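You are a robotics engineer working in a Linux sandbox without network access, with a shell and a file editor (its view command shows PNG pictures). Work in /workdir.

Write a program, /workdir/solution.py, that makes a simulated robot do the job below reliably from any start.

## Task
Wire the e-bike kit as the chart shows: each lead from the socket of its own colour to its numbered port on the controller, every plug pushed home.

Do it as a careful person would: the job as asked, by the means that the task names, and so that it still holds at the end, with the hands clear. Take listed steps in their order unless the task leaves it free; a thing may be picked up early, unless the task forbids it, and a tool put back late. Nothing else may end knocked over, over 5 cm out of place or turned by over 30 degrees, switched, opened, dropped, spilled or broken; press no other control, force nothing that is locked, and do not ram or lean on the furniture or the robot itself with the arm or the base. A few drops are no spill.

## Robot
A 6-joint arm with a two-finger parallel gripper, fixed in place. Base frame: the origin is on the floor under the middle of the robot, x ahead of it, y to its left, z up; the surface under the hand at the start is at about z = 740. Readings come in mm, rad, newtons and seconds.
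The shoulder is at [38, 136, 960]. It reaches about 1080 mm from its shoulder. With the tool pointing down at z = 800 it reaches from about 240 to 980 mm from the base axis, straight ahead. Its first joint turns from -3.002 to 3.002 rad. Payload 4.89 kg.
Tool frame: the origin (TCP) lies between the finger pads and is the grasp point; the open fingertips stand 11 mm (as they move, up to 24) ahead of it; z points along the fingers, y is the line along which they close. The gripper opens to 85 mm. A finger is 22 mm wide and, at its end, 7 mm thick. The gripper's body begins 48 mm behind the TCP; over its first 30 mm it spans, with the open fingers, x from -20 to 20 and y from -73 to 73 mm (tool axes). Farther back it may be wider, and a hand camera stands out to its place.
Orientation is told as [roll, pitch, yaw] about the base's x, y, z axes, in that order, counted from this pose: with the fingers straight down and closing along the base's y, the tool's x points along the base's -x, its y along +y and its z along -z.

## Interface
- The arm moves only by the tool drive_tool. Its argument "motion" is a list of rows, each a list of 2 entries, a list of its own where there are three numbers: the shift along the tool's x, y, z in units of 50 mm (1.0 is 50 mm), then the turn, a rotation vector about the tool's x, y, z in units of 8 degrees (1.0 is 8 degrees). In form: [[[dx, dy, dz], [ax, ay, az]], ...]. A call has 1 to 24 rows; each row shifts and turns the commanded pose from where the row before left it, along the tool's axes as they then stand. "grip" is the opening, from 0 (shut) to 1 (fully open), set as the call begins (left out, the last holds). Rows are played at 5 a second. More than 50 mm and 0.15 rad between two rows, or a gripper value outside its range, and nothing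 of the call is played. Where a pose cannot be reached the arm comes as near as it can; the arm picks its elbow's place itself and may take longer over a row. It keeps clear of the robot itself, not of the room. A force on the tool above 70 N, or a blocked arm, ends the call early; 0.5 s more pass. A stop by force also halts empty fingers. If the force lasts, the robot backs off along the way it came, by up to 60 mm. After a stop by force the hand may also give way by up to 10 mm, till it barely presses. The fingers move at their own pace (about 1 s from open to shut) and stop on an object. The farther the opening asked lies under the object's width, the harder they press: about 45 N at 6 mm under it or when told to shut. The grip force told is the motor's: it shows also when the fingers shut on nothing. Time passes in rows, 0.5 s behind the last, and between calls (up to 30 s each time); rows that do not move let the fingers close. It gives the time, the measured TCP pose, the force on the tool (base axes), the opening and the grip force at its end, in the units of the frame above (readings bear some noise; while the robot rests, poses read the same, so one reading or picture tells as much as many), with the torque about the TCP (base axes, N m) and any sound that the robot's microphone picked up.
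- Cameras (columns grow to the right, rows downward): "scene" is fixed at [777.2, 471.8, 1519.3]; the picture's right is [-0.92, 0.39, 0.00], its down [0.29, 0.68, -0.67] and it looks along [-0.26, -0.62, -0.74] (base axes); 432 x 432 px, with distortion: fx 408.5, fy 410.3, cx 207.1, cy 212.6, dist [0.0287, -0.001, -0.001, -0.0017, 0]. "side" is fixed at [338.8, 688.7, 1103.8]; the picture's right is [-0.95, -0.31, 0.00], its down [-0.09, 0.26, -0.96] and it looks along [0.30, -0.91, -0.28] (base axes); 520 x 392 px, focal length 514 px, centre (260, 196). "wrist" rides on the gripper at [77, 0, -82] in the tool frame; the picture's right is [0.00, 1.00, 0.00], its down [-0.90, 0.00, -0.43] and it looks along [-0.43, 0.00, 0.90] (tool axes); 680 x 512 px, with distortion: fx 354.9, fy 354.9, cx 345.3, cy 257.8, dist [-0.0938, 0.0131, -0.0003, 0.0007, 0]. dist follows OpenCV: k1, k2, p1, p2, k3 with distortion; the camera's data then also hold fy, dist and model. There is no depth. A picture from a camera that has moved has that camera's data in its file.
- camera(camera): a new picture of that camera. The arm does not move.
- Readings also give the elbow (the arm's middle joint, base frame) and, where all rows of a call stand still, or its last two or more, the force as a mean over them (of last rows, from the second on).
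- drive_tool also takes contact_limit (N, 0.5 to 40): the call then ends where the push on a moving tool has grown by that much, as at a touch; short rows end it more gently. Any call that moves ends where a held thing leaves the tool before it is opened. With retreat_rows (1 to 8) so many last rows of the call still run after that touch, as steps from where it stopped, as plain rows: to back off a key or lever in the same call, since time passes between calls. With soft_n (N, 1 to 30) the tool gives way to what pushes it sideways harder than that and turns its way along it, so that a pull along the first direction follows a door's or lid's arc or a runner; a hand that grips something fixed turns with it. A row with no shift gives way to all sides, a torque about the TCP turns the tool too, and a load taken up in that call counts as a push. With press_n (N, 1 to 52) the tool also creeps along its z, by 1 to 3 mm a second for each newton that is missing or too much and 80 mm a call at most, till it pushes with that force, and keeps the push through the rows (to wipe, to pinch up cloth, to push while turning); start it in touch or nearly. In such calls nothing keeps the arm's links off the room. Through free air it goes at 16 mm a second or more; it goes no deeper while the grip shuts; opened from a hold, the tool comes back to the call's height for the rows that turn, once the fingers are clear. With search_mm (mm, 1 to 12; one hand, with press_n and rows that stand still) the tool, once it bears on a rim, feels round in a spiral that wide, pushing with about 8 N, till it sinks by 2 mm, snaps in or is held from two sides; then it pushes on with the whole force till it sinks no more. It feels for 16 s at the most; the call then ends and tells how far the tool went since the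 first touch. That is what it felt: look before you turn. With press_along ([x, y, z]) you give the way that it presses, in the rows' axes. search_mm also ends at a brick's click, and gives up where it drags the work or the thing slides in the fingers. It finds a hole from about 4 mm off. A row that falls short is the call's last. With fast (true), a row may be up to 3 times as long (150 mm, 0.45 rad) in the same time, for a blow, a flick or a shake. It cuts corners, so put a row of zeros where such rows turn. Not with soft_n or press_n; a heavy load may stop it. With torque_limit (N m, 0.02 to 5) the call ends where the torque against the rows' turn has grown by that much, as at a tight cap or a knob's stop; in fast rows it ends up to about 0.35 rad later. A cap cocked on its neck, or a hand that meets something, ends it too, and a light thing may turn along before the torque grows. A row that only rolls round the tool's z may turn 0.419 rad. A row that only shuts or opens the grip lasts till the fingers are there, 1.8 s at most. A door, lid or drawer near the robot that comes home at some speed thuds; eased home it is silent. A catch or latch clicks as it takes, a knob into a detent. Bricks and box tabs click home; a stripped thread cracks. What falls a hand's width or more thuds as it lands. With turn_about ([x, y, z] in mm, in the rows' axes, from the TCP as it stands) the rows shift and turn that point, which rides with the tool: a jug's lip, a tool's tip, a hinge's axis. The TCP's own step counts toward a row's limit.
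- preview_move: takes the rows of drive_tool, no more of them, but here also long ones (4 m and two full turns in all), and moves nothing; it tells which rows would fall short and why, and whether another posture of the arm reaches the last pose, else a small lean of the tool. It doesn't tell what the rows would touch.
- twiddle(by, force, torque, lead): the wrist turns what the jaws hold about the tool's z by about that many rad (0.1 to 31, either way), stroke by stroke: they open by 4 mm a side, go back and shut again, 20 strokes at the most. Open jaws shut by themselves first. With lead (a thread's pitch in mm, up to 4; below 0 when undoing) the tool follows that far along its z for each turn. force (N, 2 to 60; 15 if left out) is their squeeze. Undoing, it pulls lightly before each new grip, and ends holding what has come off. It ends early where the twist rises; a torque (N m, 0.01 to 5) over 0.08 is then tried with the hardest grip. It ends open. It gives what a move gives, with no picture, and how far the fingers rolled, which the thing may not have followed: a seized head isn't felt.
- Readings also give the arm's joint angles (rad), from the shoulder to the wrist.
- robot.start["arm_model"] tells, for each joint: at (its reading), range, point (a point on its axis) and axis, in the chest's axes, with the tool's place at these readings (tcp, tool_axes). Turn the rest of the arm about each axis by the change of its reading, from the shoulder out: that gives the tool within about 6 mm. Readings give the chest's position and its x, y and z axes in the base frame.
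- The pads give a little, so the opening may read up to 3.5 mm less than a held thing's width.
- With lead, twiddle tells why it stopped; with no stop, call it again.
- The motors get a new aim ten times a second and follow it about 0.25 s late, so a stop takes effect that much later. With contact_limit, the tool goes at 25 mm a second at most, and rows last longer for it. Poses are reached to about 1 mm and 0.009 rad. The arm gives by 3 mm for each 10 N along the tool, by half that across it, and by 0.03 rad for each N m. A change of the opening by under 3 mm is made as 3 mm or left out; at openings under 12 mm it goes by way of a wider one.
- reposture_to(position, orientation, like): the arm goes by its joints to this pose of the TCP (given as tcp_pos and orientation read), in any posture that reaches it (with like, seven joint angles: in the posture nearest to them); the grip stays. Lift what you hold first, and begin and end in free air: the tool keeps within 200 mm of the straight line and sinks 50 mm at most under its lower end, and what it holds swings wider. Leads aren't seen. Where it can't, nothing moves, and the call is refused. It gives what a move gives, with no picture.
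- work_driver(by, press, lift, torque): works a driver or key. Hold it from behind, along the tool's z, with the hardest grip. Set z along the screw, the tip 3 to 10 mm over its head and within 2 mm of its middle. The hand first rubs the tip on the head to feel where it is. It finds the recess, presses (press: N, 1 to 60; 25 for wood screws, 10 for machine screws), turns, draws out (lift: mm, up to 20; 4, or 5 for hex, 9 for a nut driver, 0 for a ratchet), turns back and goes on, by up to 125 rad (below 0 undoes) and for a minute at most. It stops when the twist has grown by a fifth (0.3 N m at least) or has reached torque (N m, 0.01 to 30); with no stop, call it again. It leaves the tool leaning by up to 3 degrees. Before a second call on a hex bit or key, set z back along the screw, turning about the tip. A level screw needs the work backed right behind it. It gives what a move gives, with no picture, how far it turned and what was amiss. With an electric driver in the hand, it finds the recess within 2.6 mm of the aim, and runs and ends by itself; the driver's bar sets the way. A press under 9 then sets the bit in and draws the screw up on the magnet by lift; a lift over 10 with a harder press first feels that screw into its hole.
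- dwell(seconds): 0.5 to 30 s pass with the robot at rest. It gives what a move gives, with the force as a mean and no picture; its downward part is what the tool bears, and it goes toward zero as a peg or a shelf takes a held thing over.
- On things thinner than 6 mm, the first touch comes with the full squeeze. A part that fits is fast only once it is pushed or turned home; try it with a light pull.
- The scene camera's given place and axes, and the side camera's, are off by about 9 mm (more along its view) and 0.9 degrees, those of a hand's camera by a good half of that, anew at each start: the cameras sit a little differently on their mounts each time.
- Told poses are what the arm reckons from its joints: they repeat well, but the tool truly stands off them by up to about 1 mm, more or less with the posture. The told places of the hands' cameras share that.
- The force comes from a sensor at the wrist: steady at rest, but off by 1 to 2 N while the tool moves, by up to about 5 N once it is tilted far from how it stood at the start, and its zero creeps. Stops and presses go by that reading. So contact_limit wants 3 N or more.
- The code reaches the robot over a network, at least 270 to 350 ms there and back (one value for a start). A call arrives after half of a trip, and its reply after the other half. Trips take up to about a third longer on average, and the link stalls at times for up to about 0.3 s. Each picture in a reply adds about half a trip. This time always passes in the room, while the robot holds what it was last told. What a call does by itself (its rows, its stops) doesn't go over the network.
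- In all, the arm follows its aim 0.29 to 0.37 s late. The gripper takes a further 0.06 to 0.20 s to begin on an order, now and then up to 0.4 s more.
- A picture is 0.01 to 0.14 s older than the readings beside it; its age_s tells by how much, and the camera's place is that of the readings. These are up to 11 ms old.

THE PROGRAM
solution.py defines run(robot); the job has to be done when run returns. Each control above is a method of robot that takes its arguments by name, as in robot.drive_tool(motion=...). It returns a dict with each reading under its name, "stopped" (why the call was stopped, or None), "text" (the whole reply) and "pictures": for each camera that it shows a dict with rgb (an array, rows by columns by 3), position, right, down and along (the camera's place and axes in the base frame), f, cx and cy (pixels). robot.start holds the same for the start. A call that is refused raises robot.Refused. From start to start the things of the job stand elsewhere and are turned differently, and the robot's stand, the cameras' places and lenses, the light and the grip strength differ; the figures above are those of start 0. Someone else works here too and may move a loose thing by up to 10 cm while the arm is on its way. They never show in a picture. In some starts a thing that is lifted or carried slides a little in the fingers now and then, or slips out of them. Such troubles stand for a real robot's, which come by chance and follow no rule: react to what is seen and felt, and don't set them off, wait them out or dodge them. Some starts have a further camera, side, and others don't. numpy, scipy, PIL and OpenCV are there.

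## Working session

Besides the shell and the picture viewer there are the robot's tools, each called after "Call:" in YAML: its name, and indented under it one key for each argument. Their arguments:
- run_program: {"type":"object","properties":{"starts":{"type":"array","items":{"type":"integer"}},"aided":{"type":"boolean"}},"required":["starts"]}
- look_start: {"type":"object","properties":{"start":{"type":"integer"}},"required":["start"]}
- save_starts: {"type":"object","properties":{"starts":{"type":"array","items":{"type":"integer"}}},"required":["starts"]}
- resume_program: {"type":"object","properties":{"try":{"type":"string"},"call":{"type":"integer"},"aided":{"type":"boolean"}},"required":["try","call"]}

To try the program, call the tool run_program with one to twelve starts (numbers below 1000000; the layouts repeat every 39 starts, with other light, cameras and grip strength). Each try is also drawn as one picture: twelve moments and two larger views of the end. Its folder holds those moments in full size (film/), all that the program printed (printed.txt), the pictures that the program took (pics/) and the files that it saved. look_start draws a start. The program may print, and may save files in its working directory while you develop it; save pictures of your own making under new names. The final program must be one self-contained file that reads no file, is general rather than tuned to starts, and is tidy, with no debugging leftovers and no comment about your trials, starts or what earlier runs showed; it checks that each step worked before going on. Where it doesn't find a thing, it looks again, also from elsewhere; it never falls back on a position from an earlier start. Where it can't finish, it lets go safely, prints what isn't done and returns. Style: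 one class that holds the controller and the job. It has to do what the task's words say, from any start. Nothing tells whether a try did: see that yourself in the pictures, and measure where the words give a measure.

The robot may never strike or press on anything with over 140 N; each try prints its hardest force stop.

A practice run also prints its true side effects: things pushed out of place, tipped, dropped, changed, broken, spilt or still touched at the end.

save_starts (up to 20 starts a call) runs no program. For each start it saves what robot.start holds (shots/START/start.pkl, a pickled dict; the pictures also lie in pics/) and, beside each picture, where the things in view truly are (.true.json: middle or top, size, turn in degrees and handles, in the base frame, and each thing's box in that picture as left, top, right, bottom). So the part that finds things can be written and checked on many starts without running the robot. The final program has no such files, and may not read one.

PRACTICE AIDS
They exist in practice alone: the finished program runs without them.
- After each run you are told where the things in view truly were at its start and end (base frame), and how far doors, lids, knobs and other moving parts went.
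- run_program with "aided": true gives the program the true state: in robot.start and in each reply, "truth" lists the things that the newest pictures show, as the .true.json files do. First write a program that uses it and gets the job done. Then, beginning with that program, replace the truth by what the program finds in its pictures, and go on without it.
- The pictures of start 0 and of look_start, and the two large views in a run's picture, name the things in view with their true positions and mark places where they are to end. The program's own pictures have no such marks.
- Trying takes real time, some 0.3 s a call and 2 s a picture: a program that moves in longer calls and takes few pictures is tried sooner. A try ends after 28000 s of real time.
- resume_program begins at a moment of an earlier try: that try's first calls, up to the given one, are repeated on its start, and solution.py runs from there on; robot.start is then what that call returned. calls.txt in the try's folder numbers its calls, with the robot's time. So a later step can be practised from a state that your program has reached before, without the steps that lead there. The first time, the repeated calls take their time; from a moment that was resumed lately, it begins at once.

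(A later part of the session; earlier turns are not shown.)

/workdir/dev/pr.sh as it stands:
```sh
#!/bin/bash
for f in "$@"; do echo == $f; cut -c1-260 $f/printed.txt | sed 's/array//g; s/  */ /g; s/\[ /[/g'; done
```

Call:
run_program:
  starts: [16,13,7,30]
  aided: true

```text
start 16: the program ran to its end; ended at 762 s after 339 calls; force stops 0; side effects: none; picture: runs/012_start16/film.png
truly, at the start (base frame, mm): red lead middle [445.0, -388.0, 743.0]; red plug middle [384.0, -312.0, 746.0], turned 28.0 degrees; red plug middle [420.0, -294.0, 746.0], turned 28.0 degrees; green lead middle [576.0, 240.0, 743.0]; green plug middle [578.0, 142.0, 746.0], turned 14.0 degrees; green plug middle [617.0, 152.0, 746.0], turned 14.0 degrees; purple lead middle [699.0, -468.0, 743.0]; purple plug middle [664.0, -377.0, 746.0], turned 10.0 degrees; purple plug middle [704.0, -371.0, 746.0], turned 10.0 degrees; blue lead middle [371.0, 116.0, 743.0]; blue plug middle [408.0, 26.0, 746.0], turned 36.0 degrees; blue plug middle [441.0, 49.0, 746.0], turned 36.0 degrees; white lead middle [798.0, 252.0, 743.0]; white plug middle [757.0, 163.0, 746.0], turned -12.0 degrees; white plug middle [796.0, 155.0, 746.0], turned -12.0 degrees; yellow lead middle [725.0, 200.0, 743.0]
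truly, at the end (base frame, mm): red lead middle [570.0, -2.0, 827.0]; red plug middle [642.0, 26.0, 788.0], turned 104.0 degrees; red plug middle [537.0, -98.0, 800.0], turned -10.0 degrees; green lead middle [601.0, 4.0, 870.0]; green plug middle [537.0, -34.0, 800.0], turned 171.0 degrees; green plug middle [642.0, -26.0, 788.0], turned -76.0 degrees; purple lead middle [579.0, -78.0, 846.0]; purple plug middle [642.0, -78.0, 788.0], turned 107.0 degrees; purple plug middle [537.0, -162.0, 800.0], turned -10.0 degrees; blue lead middle [617.0, -66.0, 862.0]; blue plug middle [537.0, -66.0, 800.0], turned 171.0 degrees; blue plug middle [642.0, -130.0, 788.0], turned -86.0 degrees; white lead middle [623.0, -201.0, 812.0]; white plug middle [642.0, -182.0, 788.0], turned -107.0 degrees; white plug middle [537.0, -226.0, 800.0], turned -169.0 degrees; yellow lead middle [612.0, -162.0, 851.0]

start 13: the program ran to its end; ended at 919 s after 397 calls; force stops 0; side effects: none; picture: runs/012_start13/film.png
truly, at the start (base frame, mm): red lead middle [704.0, -464.0, 743.0]; red plug middle [650.0, -383.0, 746.0], turned 22.0 degrees; red plug middle [687.0, -368.0, 746.0], turned 22.0 degrees; green lead middle [802.0, 201.0, 743.0]; green plug middle [781.0, 106.0, 746.0], turned -1.0 degrees; green plug middle [820.0, 105.0, 746.0], turned 0.0 degrees; purple lead middle [827.0, -559.0, 743.0]; purple plug middle [809.0, -464.0, 746.0], turned 5.0 degrees; purple plug middle [849.0, -465.0, 746.0], turned 3.0 degrees; blue lead middle [592.0, 118.0, 743.0]; blue plug middle [576.0, 22.0, 746.0], turned 3.0 degrees; blue plug middle [616.0, 24.0, 746.0], turned 3.0 degrees; white lead middle [988.0, 236.0, 743.0]; white plug middle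 [948.0, 147.0, 746.0], turned -12.0 degrees; white plug middle [987.0, 138.0, 746.0], turned -12.0 degrees; yellow lead middle [881.0, 227.0, 743.0]
truly, at the end (base frame, mm): red lead middle [770.0, -2.0, 827.0]; red plug middle [842.0, 26.0, 788.0], turned 103.0 degrees; red plug middle [737.0, -98.0, 800.0], turned -10.0 degrees; green lead middle [803.0, 5.0, 869.0]; green plug middle [737.0, -34.0, 800.0], turned 171.0 degrees; green plug middle [842.0, -26.0, 788.0], turned -95.0 degrees; purple lead middle [776.0, -78.0, 846.0]; purple plug middle [842.0, -78.0, 788.0], turned 108.0 degrees; purple plug middle [737.0, -162.0, 800.0], turned -9.0 degrees; blue lead middle [815.0, -68.0, 866.0]; blue plug middle [737.0, -66.0, 800.0], turned 170.0 degrees; blue plug middle [842.0, -130.0, 788.0], turned -75.0 degrees; white lead middle [823.0, -201.0, 812.0]; white plug middle [842.0, -182.0, 788.0], turned -123.0 degrees; white plug middle [737.0, -226.0, 800.0], turned -170.0 degrees; yellow lead middle [817.0, -164.0, 868.0]

start 7: the program ran to its end; ended at 1135 s after 491 calls; force stops 0; side effects: none; picture: runs/012_start7/film.png
truly, at the start (base frame, mm): red lead middle [544.0, -376.0, 743.0]; red plug middle [482.0, -301.0, 746.0], turned 28.0 degrees; red plug middle [517.0, -282.0, 746.0], turned 28.0 degrees; green lead middle [645.0, 263.0, 743.0]; green plug middle [638.0, 166.0, 746.0], turned 8.0 degrees; green plug middle [677.0, 172.0, 746.0], turned 9.0 degrees; purple lead middle [761.0, -420.0, 743.0]; purple plug middle [768.0, -324.0, 746.0], turned -15.0 degrees; purple plug middle [807.0, -335.0, 746.0], turned -15.0 degrees; blue lead middle [438.0, 262.0, 743.0]; blue plug middle [447.0, 165.0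, 746.0], turned 18.0 degrees; blue plug middle [485.0, 178.0, 746.0], turned 18.0 degrees; white lead middle [827.0, 279.0, 743.0]; white plug middle [866.0, 186.0, 746.0], turned 38.0 degrees; white plug middle [892.0, 213.0, 746.0], turned 28.0 degrees; yellow lead middle [809.0, 276.0, 746.0]
truly, at the end (base frame, mm): red lead middle [617.0, 45.0, 831.0]; red plug middle [692.0, 76.0, 788.0], turned 126.0 degrees; red plug middle [587.0, -48.0, 800.0], turned -10.0 degrees; green lead middle [646.0, 62.0, 862.0]; green plug middle [587.0, 16.0, 800.0], turned 171.0 degrees; green plug middle [692.0, 24.0, 788.0], turned -46.0 degrees; purple lead middle [628.0, -30.0, 847.0]; purple plug middle [692.0, -28.0, 788.0], turned 108.0 degrees; purple plug middle [587.0, -112.0, 800.0], turned -11.0 degrees; blue lead middle [633.0, -57.0, 831.0]; blue plug middle [587.0, -16.0, 800.0], turned 170.0 degrees; blue plug middle [692.0, -79.0, 788.0], turned -59.0 degrees; white lead middle [674.0, -178.0, 818.0]; white plug middle [692.0, -132.0, 788.0], turned -172.0 degrees; white plug middle [587.0, -176.0, 800.0], turned -170.0 degrees; yellow lead middle [669.0, -111.0, 867.0]

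start 30: the program ran to its end; ended at 1316 s after 634 calls; force stops 0; side effects: none; picture: runs/012_start30/film.png
truly, at the start (base frame, mm): red lead middle [699.0, -369.0, 743.0]; red plug middle [630.0, -300.0, 746.0], turned 34.0 degrees; red plug middle [663.0, -278.0, 746.0], turned 34.0 degrees; green lead middle [795.0, 360.0, 743.0]; green plug middle [786.0, 263.0, 746.0], turned 7.0 degrees; green plug middle [826.0, 268.0, 746.0], turned 7.0 degrees; purple lead middle [958.0, -407.0, 743.0]; purple plug middle [905.0, -325.0, 746.0], turned 22.0 degrees; purple plug middle [942.0, -311.0, 746.0], turned 22.0 degrees; blue lead middle [623.0, 205.0, 743.0]; blue plug middle [602.0, 110.0, 746.0], turned 0.0 degrees; blue plug middle [642.0, 110.0, 746.0], turned 0.0 degrees; white lead middle [1028.0, 316.0, 743.0]; white plug middle [1013.0, 220.0, 746.0], turned 4.0 degrees; white plug middle [1053.0, 222.0, 746.0], turned 4.0 degrees; yellow lead middle [922.0, 354.0, 743.0]
truly, at the end (base frame, mm): red lead middle [766.0, 96.0, 835.0]; red plug middle [842.0, 126.0, 788.0], turned 132.0 degrees; red plug middle [737.0, 2.0, 800.0], turned -11.0 degrees; green lead middle [796.0, 111.0, 863.0]; green plug middle [737.0, 66.0, 800.0], turned 170.0 degrees; green plug middle [842.0, 74.0, 788.0], turned -48.0 degrees; purple lead middle [832.0, -40.0, 828.0]; purple plug middle [738.0, -62.0, 801.0], turned 9.0 degrees; purple plug middle [842.0, 21.0, 788.0], turned 77.0 degrees; blue lead middle [819.0, 31.0, 863.0]; blue plug middle [737.0, 34.0, 800.0], turned 170.0 degrees; blue plug middle [842.0, -30.0, 788.0], turned -100.0 degrees; white lead middle [1028.0, 316.0, 743.0]; white plug middle [1013.0, 220.0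, 746.0], turned 4.0 degrees; white plug middle [1053.0, 222.0, 746.0], turned 4.0 degrees; yellow lead middle [819.0, -58.0, 863.0]
```

```bash
cd /workdir && dev/pr.sh runs/012_start16 runs/012_start7 | sed 's/\[(\[.*$//' | cut -c1-170
```

```text
== runs/012_start16
[39 p7] [537.1 -130. 740.9 -0.1] [-4. -1.7 -2.7] [2 0 4 1 6 3 5]
[60 p11] red [-152. -183.7 5.5] h117 p-0 s1.00 c-1 [8. 8.] [-116.5 -165.4 5.5] h117 p-0 s1.00 c1 [8. 8.] 
[74 p11] held [-108.5 -179. 72. 117.1 54.9 0. ] [8.9 0. 42.4] 35.1 11.2 c 1
[88 p12] over 2 170 
[93 p12] push 7 True depth 3.0 [-0. 0.1] [-1.4, 0.8, 1.3] False 
[96 p12] push 20 True depth 9.5 [-0.4 -0. ] [-0.9, 1.5, 2.2] True 
[109 p14] red [-115.9 -45.4 11.1] h176 p26 s1.00 c-1 [8. 8.] 
[123 p14] held [-107.6 -46. 80.2 175.8 28.8 0. ] [11.7 0. 40.7] 35.1 12.3 c 1
[133 p15] over 7 260 
[139 p15] push 7 True depth 3.5 [-0.3 0. ] [-1.5, 1.4, 4.9] False 
[142 p15] push 20 True depth 10.3 [-0.6 0.2] [-1.6, 1.5, 3.5] True 
[154 p17] green [79.2 282.2 5.5] h-77 p-0 s0.99 c-1 [8. 8.] [40.3 273.3 5.5] h-78 p-0 s0.94 c1 [8. 8.] 
[170 p17] held [36.8 289.1 72. 282.5 55.1 0. ] [8.9 0. 42.8] 34.9 11.7 c 1
[188 p18] over 0 170 
[194 p18] push 7 True depth 2.9 [-0.2 -0.1] [-0.8, 0.9, 3.6] False 
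[197 p18] push 20 True depth 9.8 [-0.6 -0.1] [0.4, 0.3, 3.0] True 
[209 p20] green [-111.8 20.2 11.8] h176 p26 s0.98 c-1 [8. 8.] 
[223 p20] held [-106.9 19.9 80.9 176.3 21.2 0. ] [14. 0. 37.1] 43.1 12.3 c 1
[233 p21] over 8 260 
[239 p21] push 7 True depth 3.6 [-0.1 -0.6] [-2.3, 2.0, 5.0] False 
[242 p21] push 20 True depth 10.0 [-0.3 -0.4] [-2.2, 2.0, 5.5] True 
[259 p23] purple [167.3 -241.8 5.5] h99 p-0 s1.00 c1 [8. 8.] [127.9 -248.1 5.5] h99 p-0 s1.00 c-1 [8. 8.] 
[273 p23] held [169.2 -254.4 73.8 99.5 47.1 -0.2] [11.3 0. 39.6] 42.9 11.7 c 1
[290 p24] over 4 170 
[295 p24] push 7 True depth 2.9 [0.1 -0.2] [-0.8, 2.0, 2.3] False 
[298 p24] push 20 True depth 9.2 [-0. 0.] [-1.6, 1.7, 3.0] True 
[311 p26] purple [-111.1 -109.3 11.4] h176 p28 s1.00 c-1 [8. 8.] 
[325 p26] held [-103.2 -109.8 80.8 176.3 27.4 0. ] [11.7 0. 40.6] 35.1 12.3 c 1
[335 p27] over 9 260 
[341 p27] push 7 True depth 4.6 [-0.2 0.1] [-1.2, 1.0, 1.2] False 
[344 p27] push 20 True depth 10.2 [0.2 0.2] [-2.0, 2.6, 3.8] True 
[357 p29] blue [-129.7 156.6 5.5] h-55 p-0 s1.00 c1 [8. 8.] [-97. 179.3 5.5] h-55 p-0 s1.00 c-1 [8. 8.] 
[371 p29] held [-138. 170.5 72. 305.3 55.4 0.1] [8.8 0. 42.6] 34.6 11.7 c 1
[391 p30] over 1 170 
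[396 p30] push 7 True depth 2.9 [-0.2 -0.3] [-0.7, 2.0, 0.6] False 
[399 p30] push 20 True depth 9.4 [-0.6 -0.3] [0.0, 0.9, 3.2] True 
[411 p32] blue [-155.8 -8.7 9.3] h-169 p16 s1.00 c1 [8. 8.] 
[425 p32] held [-144.5 -6.5 76.7 191.3 38.6 0. ] [11.9 0. 41.1] 35.2 12.1 c 1
[435 p33] over 10 260 
[441 p33] push 7 True depth 4.2 [-0.2 0.1] [-1.5, 0.7, 1.2] False 
[444 p33] push 20 True depth 10.3 [0.2 -0.4] [-1.9, 1.0, 4.2] True 
[457 p35] white [258.9 286.3 5.5] h-103 p-0 s0.75 c-1 [8. 8.] [219.7 294.7 5.5] h-103 p-0 s0.73 c1 [8. 8.] 
[471 p35] held [262.5 302. 72.2 257.1 55.4 -0.1] [8.8 0. 42.7] 34.7 11.2 c -1
[490 p36] over 6 190 
[496 p36] push 7 True depth 3.9 [0.2 -0.3] [-2.2, 1.8, -0.3] False 
[499 p36] push 20 True depth 9.6 [0.2 -0.2] [-1.6, 1.2, 3.5] True 
[511 p38] white [-129.5 -17.8 11.5] h-171 p24 s0.95 c1 [8. 8.] 
[525 p38] held [-120.5 -16.4 80.2 189.3 31.3 0. ] [11.5 0. 40.5] 35.1 12.1 c -1
[535 p39] over 11 260 
[540 p39] push 7 True depth 3.6 [-0.1 -0.4] [-1.4, 0.3, 2.4] False 
[543 p39] push 20 True depth 10.2 [-0. -1.] [-2.3, 0.4, 4.6] True 
[556 p41] yellow [166. 236.4 5.5] h-115 p-0 s0.96 c-1 [8. 8.] 
[570 p41] held [170.1 252.2 72.1 257.7 55.2 0.3] [8.9 0. 42.9] 34.9 11.7 c -1
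[587 p42] over 3 190 
[592 p42] push 7 True depth 3.3 [0.4 -0.4] [-1.1, 0.9, 2.2] False 
[596 p42] push 20 True depth 9.6 [0. -0.5] [-2.1, 1.8, 4.2] True 
[608 p44] yellow [-136. 67.2 9.9] h-168 p23 s0.82 c1 [8. 8.] 
[621 p44] held [-126.9 69.1 78.6 192.1 31.7 0. ] [12.6 0. 40.6] 35.2 12.1 c -1
[632 p45] over 12 260 
[637 p45] push 7 True depth 4.0 [0.1 0.6] [-1.0, 2.0, 1.9] False 
[640 p45] push 20 True depth 10.0 [0.2 0.1] [-1.5, 2.2, 5.1] True 
[657 p47] orange [70. -248.4 5.5] h94 p-0 s1.00 c1 [8. 8.] [30.3 -251.1 5.5] h94 p-0 s0.99 c-1 [8. 8.] 
[672 p47] held [31.9 -264.5 73.6 93.7 47.2 0.2] [11.8 0. 40.2] 42.8 11.7 c -1
[690 p48] over 5 190 
[696 p48] push 7 True depth 2.9 [-0. -0.1] [-2.0, 1.0, 4.5] False 
[699 p48] push 20 True depth 9.6 [-0.2 -0.2] [-2.0, 2.3, 5.5] True 
[711 p50] orange [-120.7 8.7 11.8] h-170 p23 s0.99 c1 [8. 8.] 
[725 p50] held [-115. 9.7 80.7 190.2 23.9 0. ] [14.1 0. 37. ] 42.8 12.1 c -1
[736 p51] over 13 260 
[741 p51] push 7 True depth 3.4 [-0. -0.1] [-1.7, 0.8, 6.1] False 
[744 p51] push 20 True depth 10.0 [-0. -0.6] [-1.0, 1.6, 5.6] True 
[762 p54] check 14
All seven leads are wired.
[762 p54] END 14
 
== runs/012_start7
[38 p7] [587.1 -79.5 741.4 -0.4] [3.4 3.3 -4.1] [2 0 4 1 6 3 5]
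[59 p11] red [-67.7 -204.3 5.5] h117 p-0 s0.99 c1 [8. 8.] [-103.2 -222.6 5.5] h117 p-0 s0.99 c-1 [8. 8.] 
[75 p11] held [-60.4 -218.6 71.7 116.8 55. -0.3] [9.1 0. 42.6] 35.1 11.8 c 1
[91 p12] over 2 170 
[96 p12] push 7 True depth 0.5 [-0.2 -0.1] [0.4, 0.3, 1.6] False 
[101 p12] push 7 True depth 0.9 [0.3 -0.1] [0.1, 0.1, 1.9] False 
[106 p12] push 7 True depth 0.6 [-0.2 -0.3] [1.0, 0.0, 2.4] False 
[111 p12] push 7 True depth 3.2 [-0.1 -0. ] [0.4, 0.1, 1.8] False 
[114 p12] push 20 True depth 10.1 [-0.3 -0.4] [0.9, -0.2, 2.4] True 
[128 p14] red [-112.5 -58.5 12.6] h-179 p28 s1.00 c-1 [8. 8.] 
[142 p14] held [-104.9 -58.3 82.1 181.3 26.5 0. ] [12.2 0. 40.4] 35.1 12.5 c 1
[153 p15] over 7 260 
[157 p15] push 7 True depth 0.4 [-0. -0.8] [-0.4, -1.1, 3.3] False 
[162 p15] push 7 True depth 1.1 [-0.5 -0.1] [0.0, -0.4, 2.7] False 
[167 p15] push 7 True depth 1.5 [0.4 0.2] [-0.5, -0.3, 2.7] False 
[172 p15] push 7 True depth 1.0 [-0.7 -0.3] [-2.7, 0.0, 4.7] False 
[177 p15] push 7 True depth 1.1 [0.6 -0.3] [-0.4, -0.3, 3.7] False 
[182 p15] push 7 True depth 1.0 [-0. -0.3] [-0.1, -0.4, 3.7] False 
Setback: the plug did not go in.
[182 p16] recover [101.6 136.7 73.1 260.2 -35.2 -0.1] 12.5
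[184 p16] lay [-120 -60]
[207 p18] red [-77.9 -41.6 16.2] h140 p44 s0.90 c-1 [8. 8.] 
[216 p20] red [-77.7 -41.4 15.9] h140 p41 s0.99 c-1 [8. 8.] [7.2 34.9 38.4] h-158 p-53 s0.79 c1 [8. 8.] 
[230 p20] held [-75.2 -43.5 86.5 140.2 14.3 -0. ] [12. 0. 40.7] 35.0 11.8 c 1
[241 p21] over 7 260 
[246 p21] push 7 True depth 1.5 [-0.8 -0.5] [-2.9, -1.4, 3.8] False 
[251 p21] push 7 True depth 1.4 [0.7 -0.4] [0.1, -0.6, 3.1] False 
[257 p21] push 7 True depth 2.9 [-0.3 1.9] [-0.5, 2.1, 2.6] False 
[262 p21] push 20 True depth 10.8 [-0.9 0.2] [-2.4, 3.2, 7.0] True 
[275 p23] green [48.9 246.7 5.5] h-82 p-0 s0.95 c1 [8. 8.] [88.4 252. 5.5] h-83 p-0 s0.91 c-1 [8. 8.] 
[290 p23] held [47.2 262.8 71.8 277.3 55. -0. ] [9.1 0. 42.7] 35.1 11.8 c 1
[308 p24] over 0 170 
[314 p24] push 7 True depth 4.4 [0.4 -0.5] [0.2, -0.2, 0.1] False 
[317 p24] push 20 True depth 10.0 [0.2 -0.6] [0.3, -0.9, 2.8] True 
[330 p26] green [-113.3 22. 13.9] h175 p23 s0.89 c-1 [8. 8.] 
[344 p26] held [-107.4 21.5 82.7 175.4 24.3 0. ] [13.8 0. 37. ] 43.0 12.5 c 1
[355 p27] over 8 260 
[360 p27] push 7 True depth 0.7 [-0. -1.1] [-0.3, -1.1, 2.8] False 
[365 p27] push 7 True depth 0.7 [-0.1 -0.4] [-1.3, -0.4, 3.8] False 
[369 p27] push 7 True depth 0.6 [-0.2 0.4] [-2.1, 0.0, 2.5] False 
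[374 p27] push 7 True depth 0.8 [0.9 -0.7] [-0.3, -0.2, 2.8] False 
[379 p27] push 7 True depth 0.6 [-0.7 0.2] [0.0, -0.5, 4.5] False 
[384 p27] push 7 True depth 0.7 [-0.1 0. ] [-0.2, -0.6, 3.5] False 
Setback: the plug did not go in.
[384 p28] recover [101.2 83.2 69.8 259.9 -43.4 0.3] 12.5
[387 p28] lay [-120 -60]
[409 p30] green [-97.9 21.1 17.3] h142 p37 s0.86 c-1 [8. 8.] 
[418 p32] green [-97.3 21.8 15.2] h141 p36 s0.96 c-1 [8. 8.] 
[432 p32] held [-93.4 18.6 85.4 140.9 19.3 0. ] [11.8 0. 40.6] 35.0 12.2 c 1
[443 p33] over 8 260 
[449 p33] push 7 True depth 3.5 [-0.3 -0.1] [-0.4, -0.5, 3.2] False 
[452 p33] push 20 True depth 10.5 [-0.2 -0. ] [0.2, 0.9, 3.6] True 
[470 p35] purple [221.4 -254.5 5.5] h74 p-0 s0.99 c1 [8. 8.] [182.9 -243.5 5.5] h74 p-0 s0.99 c-1 [8. 8.] 
[485 p35] held [217.9 -267. 73.3 74.4 47.1 0.2] [11.5 0. 39.8] 42.9 11.8 c 1
[503 p36] over 4 170 
[509 p36] push 7 True depth 3.2 [-0.1 0. ] [0.5, -0.9, 2.7] False 
[512 p36] push 20 True depth 10.1 [0.1 -0.1] [2.4, -1.1, 2.5] True 
[525 p38] purple [-109.7 -96.3 12.8] h172 p28 s0.99 c-1 [8. 8.] 
[539 p38] held [-102.1 -97.5 82.2 171.6 26.9 0. ] [11.8 0. 40.6] 35.3 12.5 c 1
[549 p39] over 9 260 
[555 p39] push 7 True depth 3.9 [-0.3 -0.8] [0.7, -0.5, 1.3] False 
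[558 p39] push 20 True depth 10.3 [-0.4 -1.1] [-0.3, -0.3, 3.4] True 
[571 p41] blue [-142.3 244.3 5.5] h-73 p-0 s0.99 c1 [8. 8.] [-104.3 256.7 5.5] h-73 p-0 s0.99 c-1 [8. 8.] 
[586 p41] held [-147.6 260.2 71.6 286.9 55.2 -0.3] [9.4 0. 43.3] 34.9 11.8 c 1
[605 p42] over 1 170 
[611 p42] push 7 True depth 4.6 [-0.3 -0.6] [0.5, -1.6, 0.8] False 
[614 p42] push 20 True depth 10.5 [-0.5 -0.3] [1.3, 0.5, 1.8] True 
[627 p44] blue [-126.4 11.1 11.4] h173 p27 s0.99 c1 [8. 8.] 
[641 p44] held [-118.5 10.2 80.7 173.4 27.7 0. ] [12.4 0. 40.8] 35.1 11.8 c 1
[651 p45] over 10 260 
[657 p45] push 7 True depth 4.1 [-0. -0.1] [-0.3, 0.4, 2.8] False 
[660 p45] push 20 True depth 11.0 [0.1 -0.1] [0.7, 0.5, 3.1] True 
[674 p47] white [277.4 268.3 5.5] h-57 p-0 s0.85 c1 [8. 8.] [5] 
[685 p49] yellow [120.9 325.4 5.5] h-151 p-0 s0.98 c1 [8. 8.] [177.8 264.4 5.5] h-128 p-0 s0.93 c-1 [8. 8.] 
[700 p49] held [123. 326.2 73. 208.4 0.3 0.1] [26.1 0. 18.2] 89.7 11.0 c 1
[700 p49] lay [-150. 360.]
[733 p51] white [277.2 268.5 5.5] h-57 p-0 s0.83 c1 [8. 8.] 
[748 p51] held [273.1 274.9 72.9 303. 30. 0. ] [17.4 0. 33.8] 59.8 11.8 c 1
[748 p51] lay [-120 -60]
[777 p53] white [-118.2 6.7 5.5] h115 p-0 s0.71 c1 [8. 8.] 
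[792 p53] held [-117. 4.3 72.7 114.9 -0.1 0.1] [26.8 0. 18.2] 90.0 11.0 c 1
[792 p53] lay [-120 -60]
[814 p55] white [-173.5 6.6 5.5] h99 p-0 s0.97 c-1 [8. 8.] [-117.9 4.6 5.5] h99 p-0 s0.73 c1 [8. 8.] 
[830 p55] held [-170.6 -9.3 71.3 99.2 55.3 0.2] [9. 0. 42.7] 34.8 11.8 c -1
[848 p56] over 6 190 
[855 p56] push 7 True depth 5.5 [0.2 -0.9] [1.0, -0.9, -0.2] False 
[858 p56] push 20 True depth 11.0 [0.2 -0.6] [0.3, -0.7, 2.9] True 
[870 p58] white [-152.4 -3. 10.8] h-166 p26 s0.83 c1 [8. 8.] 
[884 p58] held [-144.1 -0.9 79.8 194.2 29.4 -0. ] [11.2 0. 40.8] 34.7 12.5 c -1
[894 p59] over 11 260 
[900 p59] push 7 True depth 4.7 [0.1 -0.2] [0.5, -1.3, 0.0] False 
[903 p59] push 20 True depth 10.6 [0.6 -0.1] [0.7, -0.5, 1.9] True 
[920 p61] yellow [-149.3 425.2 5.5] h90 p-0 s0.99 c1 [8. 8.] [-270.1 386.6 5.5] h129 p-0 s0.97 c-1 [8. 8.] 
[935 p61] held [-149.2 409.4 71.7 90.2 55.2 0.2] [8.8 0. 42.4] 34.8 11.8 c 1
[952 p62] over 3 170 
[958 p62] push 7 True depth 3.3 [0.4 -0.5] [0.7, -0.2, 1.9] False 
[961 p62] push 20 True depth 10.2 [0.3 -0.5] [0.7, -1.1, 2.4] True 
[974 p64] yellow [-159.2 -73.9 9.2] h179 p16 s0.99 c1 [8. 8.] 
[988 p64] held [-147.6 -74.2 76.6 178.7 39.1 0. ] [12.5 0. 41.1] 35.2 12.2 c 1
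[999 p65] over 12 260 
[1005 p65] push 7 True depth 4.9 [0.8 -0.5] [-0.3, -1.9, 0.4] False 
[1008 p65] push 20 True depth 10.8 [0.9 -0.6] [0.8, -1.6, 3.3] True 
[1026 p67] orange [78.6 -290.1 5.5] h86 p-0 s0.98 c1 [8. 8.] [38.8 -287.6 5.5] h86 p-0 s0.97 c-1 [8. 8.] 
[1041 p67] held [37.2 -297.7 74.3 86. 40.2 0. ] [13.3 0. 37.2] 49.8 11.8 c -1
[1060 p68] over 5 190 
[1066 p68] push 7 True depth 2.4 [0.1 -0.1] [0.5, -1.4, 2.9] False 
[1069 p68] push 20 True depth 10.3 [0.2 -0.4] [1.8, -1.6, 3.6] True 
[1082 p70] orange [-126. 13. 10.2] h-174 p23 s0.98 c1 [8. 8.] 
[1097 p70] held [-116.7 14. 78.8 186.2 31.9 -0. ] [12. 0. 40.3] 35.3 11.8 c -1
[1107 p71] over 13 260 
[1113 p71] push 7 True depth 4.6 [0.9 -0. ] [3.2, -0.6, 1.9] False 
[1116 p71] push 20 True depth 11.0 [0.9 -0. ] [3.4, 0.1, 3.1] True 
[1135 p74] check 14
All seven leads are wired.
[1135 p74] END 14
 
```

View /workdir/runs/012_start16/film.png

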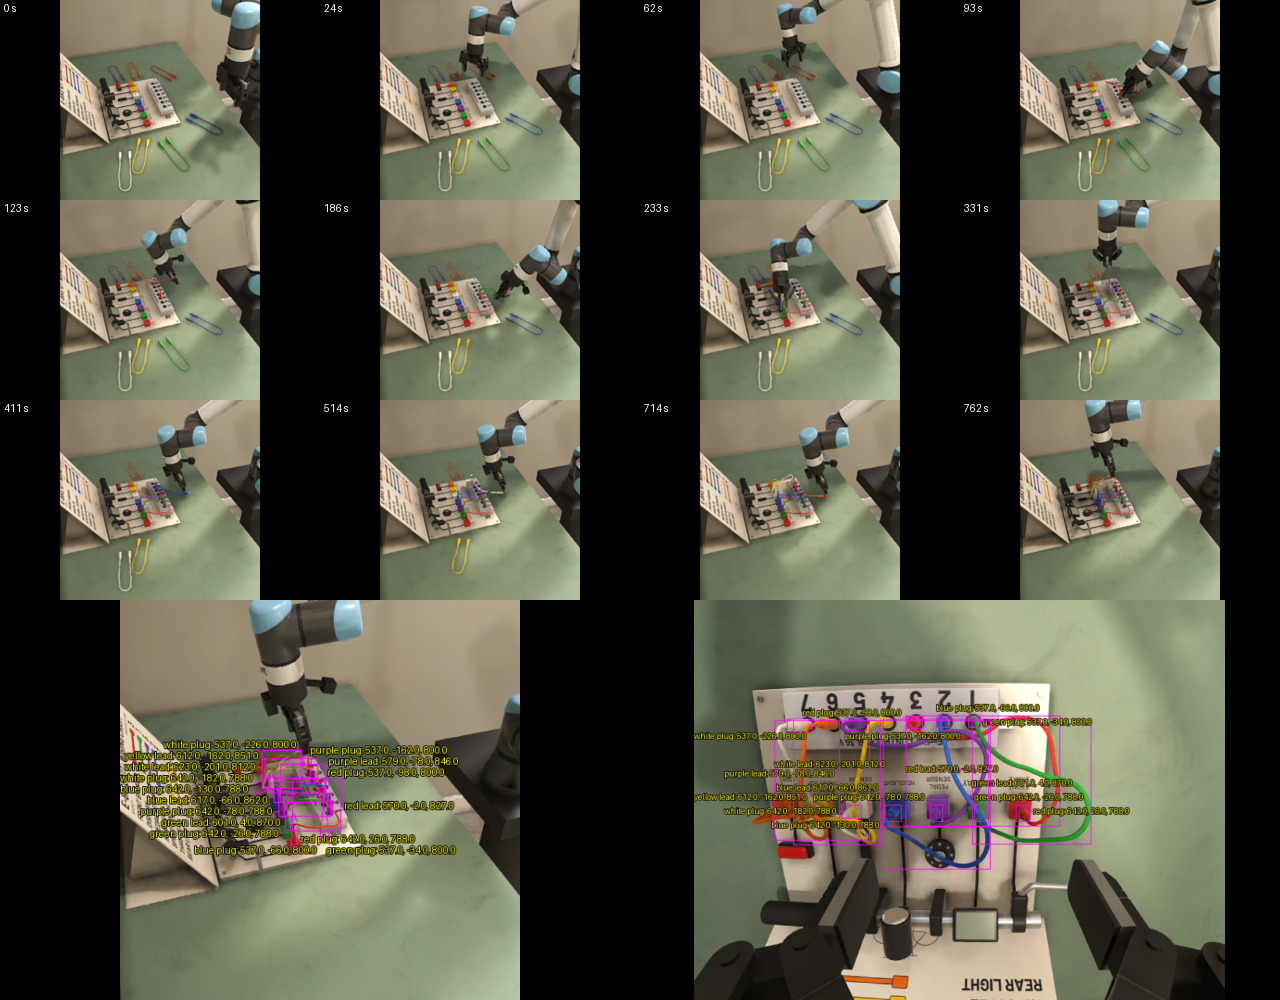

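```bash
cd /workdir && dev/pr.sh runs/012_start13 | sed 's/\[(\[.*$//' | cut -c1-170 | grep -v "push 20 True.*True" | grep -v "push 7 True depth [345]" | grep -v " over "; dev/pr.sh runs/012_start30 | sed 's/\[(\[.*$//' | cut -c1-170 | grep -v "push 20 True.*True"
```

```text
== runs/012_start13
[40 p7] [736.4 -129.9 739.9 -0.1] [-1.2 -0.9 2.2] [2 0 4 1 6 3 5]
[61 p11] red [-49.3 -239.4 5.5] h112 p-0 s1.00 c1 [8. 8.] [-86.4 -254.3 5.5] h112 p-0 s1.00 c-1 [8. 8.] 
[75 p11] held [-50.2 -244.4 74.4 112.1 47.1 -0. ] [10.5 0. 38.9] 42.8 11.6 c 1
[113 p14] red [-115.2 -46.6 12. ] h177 p26 s1.00 c-1 [8. 8.] 
[128 p14] held [-106.8 -47.1 81.2 176.8 29. 0. ] [12.1 0. 41.1] 35.3 12.5 c 1
[160 p17] green [43.4 237. 5.5] h-92 p-0 s0.97 c1 [8. 8.] [83. 236.3 5.5] h-92 p-0 s0.95 c-1 [8. 8.] 
[175 p17] held [43.9 252.8 72.8 267.9 55. -0.3] [8.8 0. 42.5] 35.0 11.6 c 1
[199 p18] push 7 True depth 2.7 [1.1 -0.2] [0.0, 0.9, -3.2] False 
[215 p20] green [-115.2 19.9 12.1] h176 p25 s0.97 c-1 [8. 8.] 
[229 p20] held [-110.1 19.5 81.1 176.4 22.2 0. ] [14. 0. 36.4] 43.1 12.5 c 1
[267 p23] purple [112.4 -335.8 5.5] h90 p-0 s0.97 c1 [8. 14.] [72.4 -335. 5.5] h89 p-0 s0.97 c-1 [13. 8.] [6] 
[276 p25] orange [110.7 -239. 5.5] h90 p-0 s0.98 c1 [8. 8.] [70.7 -238.8 5.5] h90 p-0 s0.96 c-1 [8. 8.] [2] 
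[291 p25] held [70.9 -242. 74.1 89.5 -0.5 0. ] [27.3 0. 18. ] 90.5 11.6 c -1
[291 p25] lay [-150. -360.]
[326 p27] purple [111.3 -335.7 5.5] h91 p-0 s0.97 c1 [8. 8.] [72.4 -335.1 5.5] h89 p-0 s0.97 c-1 [8. 8.] 
[343 p27] held [99.8 -328.7 74. 91.1 0.2 0. ] [27.1 0. 18.4] 89.8 11.2 c 1
[343 p27] lay [-120 -60]
[369 p29] purple [-120. 4.7 5.5] h91 p-0 s1.00 c1 [8. 8.] [-212. -12.5 5.5] h112 p-0 s1.00 c-1 [8. 8.] 
[384 p29] held [-119.6 -10.8 72.6 90.5 55. -0.2] [8.6 0. 42.2] 35.0 11.6 c 1
[403 p30] push 7 True depth 2.9 [0. -0.3] [-0.6, 1.2, -1.5] False 
[418 p32] purple [-109.8 -108.3 13. ] h177 p28 s1.00 c-1 [8. 8.] 
[432 p32] held [-101.9 -108.8 82.4 176.5 27.3 0. ] [12.5 0. 40. ] 35.2 12.5 c 1
[465 p35] blue [-121.8 153.9 5.5] h-88 p-0 s0.99 c-1 [8. 8.] [-161.7 152.1 5.5] h-88 p-0 s0.99 c1 [8. 8.] 
[480 p35] held [-162.9 168.7 72.8 272.1 55.2 0.3] [9.2 0. 43.1] 34.8 11.6 c 1
[504 p36] push 7 True depth 2.1 [-0.2 0.2] [-0.4, 0.5, -0.1] False 
[520 p38] blue [-105.4 -3.7 12.1] h166 p27 s0.99 c-1 [8. 8.] 
[534 p38] held [-97.6 -5.7 81.4 165.8 27.8 0. ] [12.2 0. 40.6] 34.8 12.5 c 1
[568 p41] white [249.8 269.4 5.5] h-102 p-0 s0.86 c-1 [8. 8.] [210.8 279.3 5.5] h-102 p-0 s0.81 c1 [8. 8.] 
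[584 p41] held [211.6 281.6 74.1 257.5 0. 0. ] [26.4 0. 18.2] 90.0 11.2 c 1
[584 p41] lay [-120 -60]
[612 p43] white [-118.5 6.6 5.5] h92 p-0 s0.94 c1 [8. 8.] [-226.8 -28.9 5.5] h127 p-0 s0.89 c-1 [8. 8.] 
[627 p43] held [-216.3 -41.5 72.9 126.6 55. 0. ] [9.1 0. 42.8] 35.0 11.6 c -1
[666 p46] white [-133.7 -21.8 12.6] h-168 p26 s0.97 c1 [8. 8.] 
[680 p46] held [-125.4 -20. 81.7 192.1 29.3 0. ] [12.4 0. 41.3] 34.9 12.5 c -1
[712 p49] yellow [114.6 265.2 5.5] h-96 p-0 s0.98 c1 [8. 8.] [153.9 261.5 5.5] h-94 p-0 s0.96 c-1 [8. 8.] 
[728 p49] held [116. 281.8 72.9 263.7 55.2 0.1] [9.2 0. 42.8] 35.2 11.6 c 1
[752 p50] push 7 True depth 2.3 [1.1 -0.1] [0.2, -0.1, -0.9] False 
[768 p52] yellow [-158. -77.7 8.6] h178 p14 s1.00 c1 [8. 8.] 
[782 p52] held [-145.9 -78.1 75.6 178.1 40.7 0. ] [12.3 0. 40.9] 35.1 12.5 c 1
[815 p55] orange [-148.3 -423.4 5.5] h-105 p-0 s0.99 c-1 [8. 8.] [-236.4 -365.3 5.5] h-135 p-0 s0.79 c1 [8. 8.] 
[830 p55] held [-144. -408.1 73. 255.4 55. 0.1] [9. 0. 42.5] 35.0 11.6 c -1
[850 p56] push 7 True depth 2.3 [0.7 -0.3] [-0.2, 0.0, -0.7] False 
[866 p58] orange [-125.5 6. 10.7] h-173 p23 s1.00 c1 [8. 8.] 
[881 p58] held [-116.1 7.1 79.3 187. 32.3 0. ] [11.4 0. 40.2] 34.5 11.6 c -1
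[918 p62] check 14
All seven leads are wired.
[918 p62] END 14
 
== runs/012_start30
[39 p7] [737.1 -29.3 740. -0.5] [1.2 0.6 -9.2] [2 0 4 1 6 3 5]
[59 p11] red [-70.6 -250.3 5.5] h123 p-0 s0.99 c1 [8. 8.] [-104.1 -272.1 5.5] h123 p-0 s0.99 c-1 [8. 8.] [6] 
[68 p13] orange [63.9 -243. 5.5] h79 p-0 s0.97 c1 [8. 8.] [24.8 -235.1 5.5] h79 p-0 s0.97 c-1 [8. 8.] [0] 
[82 p13] held [24.1 -239.2 74.3 79.2 0. 0.1] [28.3 0. 18.3] 90.0 11.5 c -1
[82 p13] lay [-150. -360.]
[114 p15] red [-71.3 -250. 5.5] h121 p-0 s0.99 c1 [8. 8.] [-104.4 -271.8 5.5] h123 p-0 s0.99 c-1 [8. 8.] [6] 
[128 p15] held [-65.5 -260.6 74.8 121.6 47. 0.1] [10.9 0. 39.1] 43.0 11.5 c 1
[144 p16] over 2 170 
[149 p16] push 7 True depth 2.3 [0.3 -0.5] [-1.0, 0.6, -2.1] False 
[164 p18] red [-116.4 -54. 11.5] h179 p26 s0.99 c-1 [8. 8.] 
[177 p18] held [-108. -54.2 80.6 179. 28.8 0. ] [12.1 0. 40.8] 35.0 12.6 c 1
[187 p19] over 7 260 
[192 p19] push 7 True depth 0.3 [-0.9 0.6] [-2.9, 0.3, 2.3] False 
[196 p19] push 7 True depth 0.3 [1. -0.8] [-1.3, -1.6, 2.2] False 
[201 p19] push 7 True depth -0.0 [-0. 0.] [-0.4, -1.3, 2.1] False 
[205 p19] push 7 True depth 1.4 [-0.7 0.3] [-2.7, 0.7, 2.2] False 
[210 p19] push 7 True depth 0.1 [0.7 -1. ] [-0.6, -1.1, 1.5] False 
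[215 p19] push 7 True depth -0.1 [-0.2 0.8] [-0.4, -1.2, 2.0] False 
Setback: the plug did not go in.
[215 p20] recover [101.4 137.6 74.5 259.9 -35. 0.1] 12.6
[217 p20] lay [-120 -60]
[239 p22] red [-76. -41.2 16.1] h137 p43 s0.85 c-1 [8. 8.] 
[247 p24] red [-75.9 -41.3 17.8] h137 p41 s0.99 c-1 [8. 8.] [6.8 33.9 40.1] h-159 p-52 s0.84 c1 [8. 8.] 
[260 p24] held [-73.5 -43.6 88.4 137.1 14.4 0. ] [12. 0. 41.1] 35.3 11.8 c 1
[271 p25] over 7 260 
[276 p25] push 7 True depth 1.9 [-0.8 -0.1] [-0.8, -0.6, 2.5] False 
[292 p27] green [46.1 294.2 5.5] h-83 p-0 s0.95 c1 [8. 8.] [85.7 298.7 5.5] h-84 p-0 s0.94 c-1 [8. 8.] 
[306 p27] held [45.3 310.1 73. 277.2 55.2 0.7] [8.8 0. 42.5] 34.8 11.5 c 1
[325 p28] over 0 170 
[330 p28] push 7 True depth 1.8 [-0.4 -0.5] [-0.5, 0.3, -1.5] False 
[345 p30] green [-115.5 18.8 12.3] h176 p25 s0.97 c-1 [8. 8.] 
[358 p30] held [-110.5 18.5 81.3 176.3 21.6 0. ] [13.6 0. 36.6] 43.4 12.6 c 1
[369 p31] over 8 260 
[373 p31] push 7 True depth 0.2 [-0.9 -0.3] [-2.8, -0.7, 2.3] False 
[378 p31] push 7 True depth 0.0 [0.9 -0.7] [-0.8, -1.3, 2.5] False 
[383 p31] push 7 True depth 0.2 [0.4 0.2] [-1.2, -1.1, 2.4] False 
[387 p31] push 7 True depth 0.0 [-0.6 -0.2] [-0.9, -0.9, 2.1] False 
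[391 p31] push 7 True depth -0.1 [0.3 -0. ] [-0.8, -1.6, 2.6] False 
[396 p31] push 7 True depth 0.1 [-0.3 -0.2] [-1.0, -1.2, 2.2] False 
Setback: the plug did not go in.
[396 p32] recover [101. 82.9 69.8 259.6 -43.7 0.4] 12.6
[398 p32] lay [-120 -60]
[420 p34] green [-99.6 19.5 16.7] h143 p38 s0.98 c-1 [8. 8.] 
[428 p36] green [-99.2 19.6 16.5] h144 p36 s0.98 c-1 [8. 8.] 
[441 p36] held [-95.2 16.6 86.7 143.6 19.1 0. ] [12.7 0. 39.3] 34.8 11.8 c 1
[452 p37] over 8 260 
[457 p37] push 7 True depth 2.3 [-0.7 -0.5] [-0.9, -0.9, 2.5] False 
[478 p39] purple [207.9 -281.1 6.9] h114 p-17 s0.98 c1 [8. 8.] [170.7 -295.4 5.5] h111 p-0 s0.96 c-1 [inf 8.] 
[486 p41] purple [208. -280.7 5.5] h112 p-0 s0.97 c1 [8. 8.] [170.8 -295.1 5.5] h112 p-0 s0.96 c-1 [27. 8.] 
[502 p41] held [168.3 -302.1 77.8 112. -0.3 -0.2] [35.9 0. 22.2] 90.3 11.1 c -1
[502 p41] lay [-120 -60]
[528 p43] purple [-120.6 -126.7 5.5] h-109 p-0 s1.00 c-1 [8. 8.] 
[542 p43] held [-116.2 -114.9 74.7 250.8 46.9 -0.1] [11.3 0. 39.5] 43.1 11.5 c -1
[555 p44] over 4 190 
[560 p44] push 7 True depth 2.3 [0.9 -0.5] [0.4, -0.3, -3.4] False 
[575 p46] purple [-116. 55.6 11.4] h-177 p23 s0.99 c1 [8. 8.] 
[589 p46] held [-110.3 55.9 80.2 183.2 23.8 0. ] [14.4 0. 37.5] 43.0 11.5 c -1
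[599 p47] over 9 260 
[604 p47] push 7 True depth 3.3 [-0.4 0.1] [-0.7, -1.0, 1.0] False 
[619 p49] blue [-97.1 139.1 5.5] h-91 p-0 s0.99 c-1 [8. 8.] [-137. 139.1 5.5] h-90 p-0 s0.98 c1 [8. 8.] 
[634 p49] held [-136.3 155.9 72.6 269.7 55.5 -0.1] [9. 0. 43.3] 34.6 11.5 c 1
[652 p50] over 1 170 
[657 p50] push 7 True depth 2.0 [0. -0.7] [0.3, 0.7, -1.8] False 
[672 p52] blue [-160.7 -20.4 8.8] h-167 p14 s0.99 c1 [8. 8.] 
[686 p52] held [-148.8 -17.6 75.7 193.3 41.2 0. ] [11.4 0. 41.3] 35.0 11.5 c 1
[696 p53] over 10 260 
[701 p53] push 7 True depth 2.4 [0. 0.1] [-0.4, -1.2, 2.3] False 
[718 p55] white [312.8 255.6 5.5] h-87 p-0 s0.89 c-1 [8. 8.] [273.2 252.8 5.5] h-86 p-0 s0.81 c1 [8. 8.] [5] 
[728 p57] yellow [183.1 289.4 5.5] h-101 p-0 s0.98 c-1 [8. 8.] [143.9 296.8 5.5] h-101 p-0 s0.97 c1 [8. 8.] 
[743 p57] held [144.9 299.6 74.3 259.3 0.3 -0.1] [26.9 0. 18.3] 89.7 11.1 c 1
[743 p57] lay [-150. 360.]
[777 p59] white [312.8 254.5 5.5] h-87 p-0 s0.95 c-1 [8. 8.] [273. 252.4 5.5] h-87 p-0 s0.94 c1 [8. 8.] 
Setback: the plug is out of reach.
[777 p60] recover [190.6 232.7 99.5 332.7 34.9 0. ] 85.1
[792 p62] white [313. 254.5 5.5] h-87 p-0 s0.95 c-1 [8. 8.] [273.2 252.4 5.5] h-87 p-0 s0.95 c1 [8. 8.] 
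Setback: the plug is out of reach.
[792 p63] recover [190.3 232.6 99.2 332.7 34.9 0. ] 85.1
[807 p65] white [272.9 252.9 5.5] h-87 p-0 s0.90 c1 [8. 8.] [312.8 254.9 5.5] h-87 p-0 s0.89 c-1 [8. 8.] 
Setback: the plug is out of reach.
[807 p66] recover [221.2 196.8 113. 352.5 25. -0.1] 85.1
[822 p68] white [313.1 254.5 5.5] h-87 p-0 s0.94 c-1 [8. 8.] [273.2 252.4 5.5] h-87 p-0 s0.93 c1 [8. 8.] 
Setback: the plug is out of reach.
[822 p69] recover [190.8 232.6 100.7 332.9 35.1 0. ] 85.1
[836 p71] white [273.2 252.6 5.5] h-87 p-0 s0.94 c1 [8. 8.] [313.1 254.6 5.5] h-87 p-0 s0.94 c-1 [8. 8.] 
Setback: the plug is out of reach.
[836 p72] recover [190.5 233. 100.7 332.9 35.1 0. ] 85.1
[850 p74] white [273.1 252.7 5.5] h-87 p-0 s0.93 c1 [8. 8.] [313. 254.7 5.5] h-87 p-0 s0.91 c-1 [8. 8.] 
Setback: the plug is out of reach.
[850 p75] recover [191.5 232.8 101.3 332.9 35.1 0. ] 85.1
[872 p77] yellow [-149.4 425.1 5.5] h91 p-0 s0.98 c1 [8. 8.] [-283.6 347.6 6.8] h-89 p46 s0.71 c1 [8. 8.] 
[886 p77] held [-149.1 409.5 72.9 91.3 55. -0. ] [8.6 0. 42.1] 35.0 11.5 c 1
[902 p78] over 3 170 
[907 p78] push 7 True depth 1.9 [-0.2 -0.5] [0.1, -0.7, -1.4] False 
[922 p80] yellow [-109. -72.6 12.1] h174 p28 s0.96 c-1 [8. 8.] 
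[936 p80] held [-101.2 -73.4 81.5 174. 27.3 0. ] [11.9 0. 41. ] 34.9 12.6 c 1
[946 p81] over 12 260 
[951 p81] push 7 True depth 2.3 [0.8 0.7] [1.0, 0.3, 2.9] False 
[967 p83] orange [72.7 -418.5 5.5] h-125 p-0 s0.98 c-1 [8. 8.] 
[983 p83] held [74.7 -401.7 73.1 235.3 55.1 0.4] [9. 0. 42.8] 34.9 11.5 c -1
[999 p84] over 5 190 
[1004 p84] push 7 True depth 1.1 [0.3 -0.2] [-0.3, -0.4, -0.9] False 
[1008 p84] push 7 True depth -0.9 [-1.2 0.7] [-1.6, 0.3, -1.8] False 
[1013 p84] push 7 True depth 1.5 [1.4 -0.2] [2.2, -0.9, -0.6] False 
[1030 p86] orange [-115.6 -15.6 11.1] h-157 p22 s0.95 c1 [8. 8.] 
[1044 p86] held [-110. -13.2 79.9 202.8 25. 0. ] [13.3 0. 37.8] 43.0 12.6 c -1
[1054 p87] over 13 260 
[1059 p87] push 7 True depth 2.1 [1. -0.2] [2.1, -1.9, 3.3] False 
[1079 p90] check 12
[1090 p92] white [312.9 254.6 5.5] h-87 p-0 s0.96 c-1 [8. 8.] [273.1 252.4 5.5] h-87 p-0 s0.94 c1 [8. 8.] 
Setback: the plug is out of reach.
[1090 p93] recover [187.8 232.3 99. 333.7 34.5 0.3] 84.7
[1104 p95] white [312.7 254.7 5.5] h-87 p-0 s0.96 c-1 [8. 8.] [272.9 252.5 5.5] h-87 p-0 s0.95 c1 [8. 8.] 
Setback: the plug is out of reach.
[1104 p96] recover [187.4 232.8 98.5 333.3 34.3 0.2] 84.7
[1118 p98] white [312.8 254.6 5.5] h-87 p-0 s0.95 c-1 [8. 8.] [273. 252.5 5.5] h-87 p-0 s0.95 c1 [8. 8.] 
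Setback: the plug is out of reach.
[1118 p99] recover [187.5 233. 99.1 333.3 34.4 0.2] 84.7
[1132 p101] white [273.1 252.7 5.5] h-87 p-0 s0.87 c1 [8. 8.] [313. 254.5 5.5] h-87 p-0 s0.85 c-1 [8. 8.] 
Setback: the plug is out of reach.
[1132 p102] recover [218.5 197.8 111.3 353.1 24.4 0. ] 84.7
[1146 p104] white [273.1 252.5 5.5] h-87 p-0 s0.94 c1 [8. 8.] [313. 254.6 5.5] h-87 p-0 s0.93 c-1 [8. 8.] 
Setback: the plug is out of reach.
[1146 p105] recover [188.1 233.4 99.6 333.3 34.5 0.2] 84.7
[1161 p107] white [312.9 254.7 5.5] h-87 p-0 s0.94 c-1 [8. 8.] [273. 252.5 5.5] h-87 p-0 s0.94 c1 [8. 8.] 
Setback: the plug is out of reach.
[1161 p108] recover [188.5 232.7 99. 333.3 34.5 0.2] 84.7
[1175 p110] white [272.9 252.4 5.5] h-87 p-0 s0.95 c1 [8. 8.] [312.9 254.5 5.5] h-87 p-0 s0.95 c-1 [8. 8.] 
Setback: the plug is out of reach.
[1175 p111] recover [188. 233.1 100.1 333.3 34.5 0.2] 84.7
[1198 p114] check 12
[1208 p116] white [273.2 252.7 5.5] h-87 p-0 s0.94 c1 [8. 8.] [313.1 254.7 5.5] h-87 p-0 s0.93 c-1 [8. 8.] 
Setback: the plug is out of reach.
[1208 p117] recover [188.2 233.4 99.3 333.5 34.3 0.2] 84.7
[1223 p119] white [313. 254.6 5.5] h-87 p-0 s0.95 c-1 [8. 8.] [273.1 252.5 5.5] h-87 p-0 s0.94 c1 [8. 8.] 
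Setback: the plug is out of reach.
[1223 p120] recover [188.5 233.5 99.4 333.5 34.3 0.2] 84.7
[1237 p122] white [313.1 254.4 5.5] h-87 p-0 s0.96 c-1 [8. 8.] [273.2 252.3 5.5] h-87 p-0 s0.95 c1 [8. 8.] 
Setback: the plug is out of reach.
[1237 p123] recover [188.4 233.7 100.4 333.5 34.3 0.2] 84.7
[1251 p125] white [273. 252.5 5.5] h-87 p-0 s0.96 c1 [8. 8.] [312.9 254.5 5.5] h-87 p-0 s0.95 c-1 [8. 8.] 
Setback: the plug is out of reach.
[1251 p126] recover [188.6 233.3 100.3 333.5 34.3 0.2] 84.7
[1265 p128] white [273.2 252.7 5.5] h-87 p-0 s0.94 c1 [8. 8.] [313.1 254.8 5.5] h-87 p-0 s0.93 c-1 [8. 8.] 
Setback: the plug is out of reach.
[1265 p129] recover [188.9 233.8 100.6 333.5 34.3 0.2] 84.7
[1280 p131] white [313. 254.6 5.5] h-87 p-0 s0.95 c-1 [8. 8.] [273.1 252.5 5.5] h-87 p-0 s0.94 c1 [8. 8.] 
Setback: the plug is out of reach.
[1280 p132] recover [189.3 234.6 101.1 333.6 34.4 0.2] 84.7
[1294 p134] white [313. 254.6 5.5] h-87 p-0 s0.95 c-1 [8. 8.] [273.1 252.6 5.5] h-87 p-0 s0.94 c1 [8. 8.] 
Setback: the plug is out of reach.
[1294 p135] recover [189. 234.5 102.1 333.6 34.3 0.2] 84.7
[1315 p138] check 12
Not done: the lead to port 7.
[1315 p138] END 12
 
```

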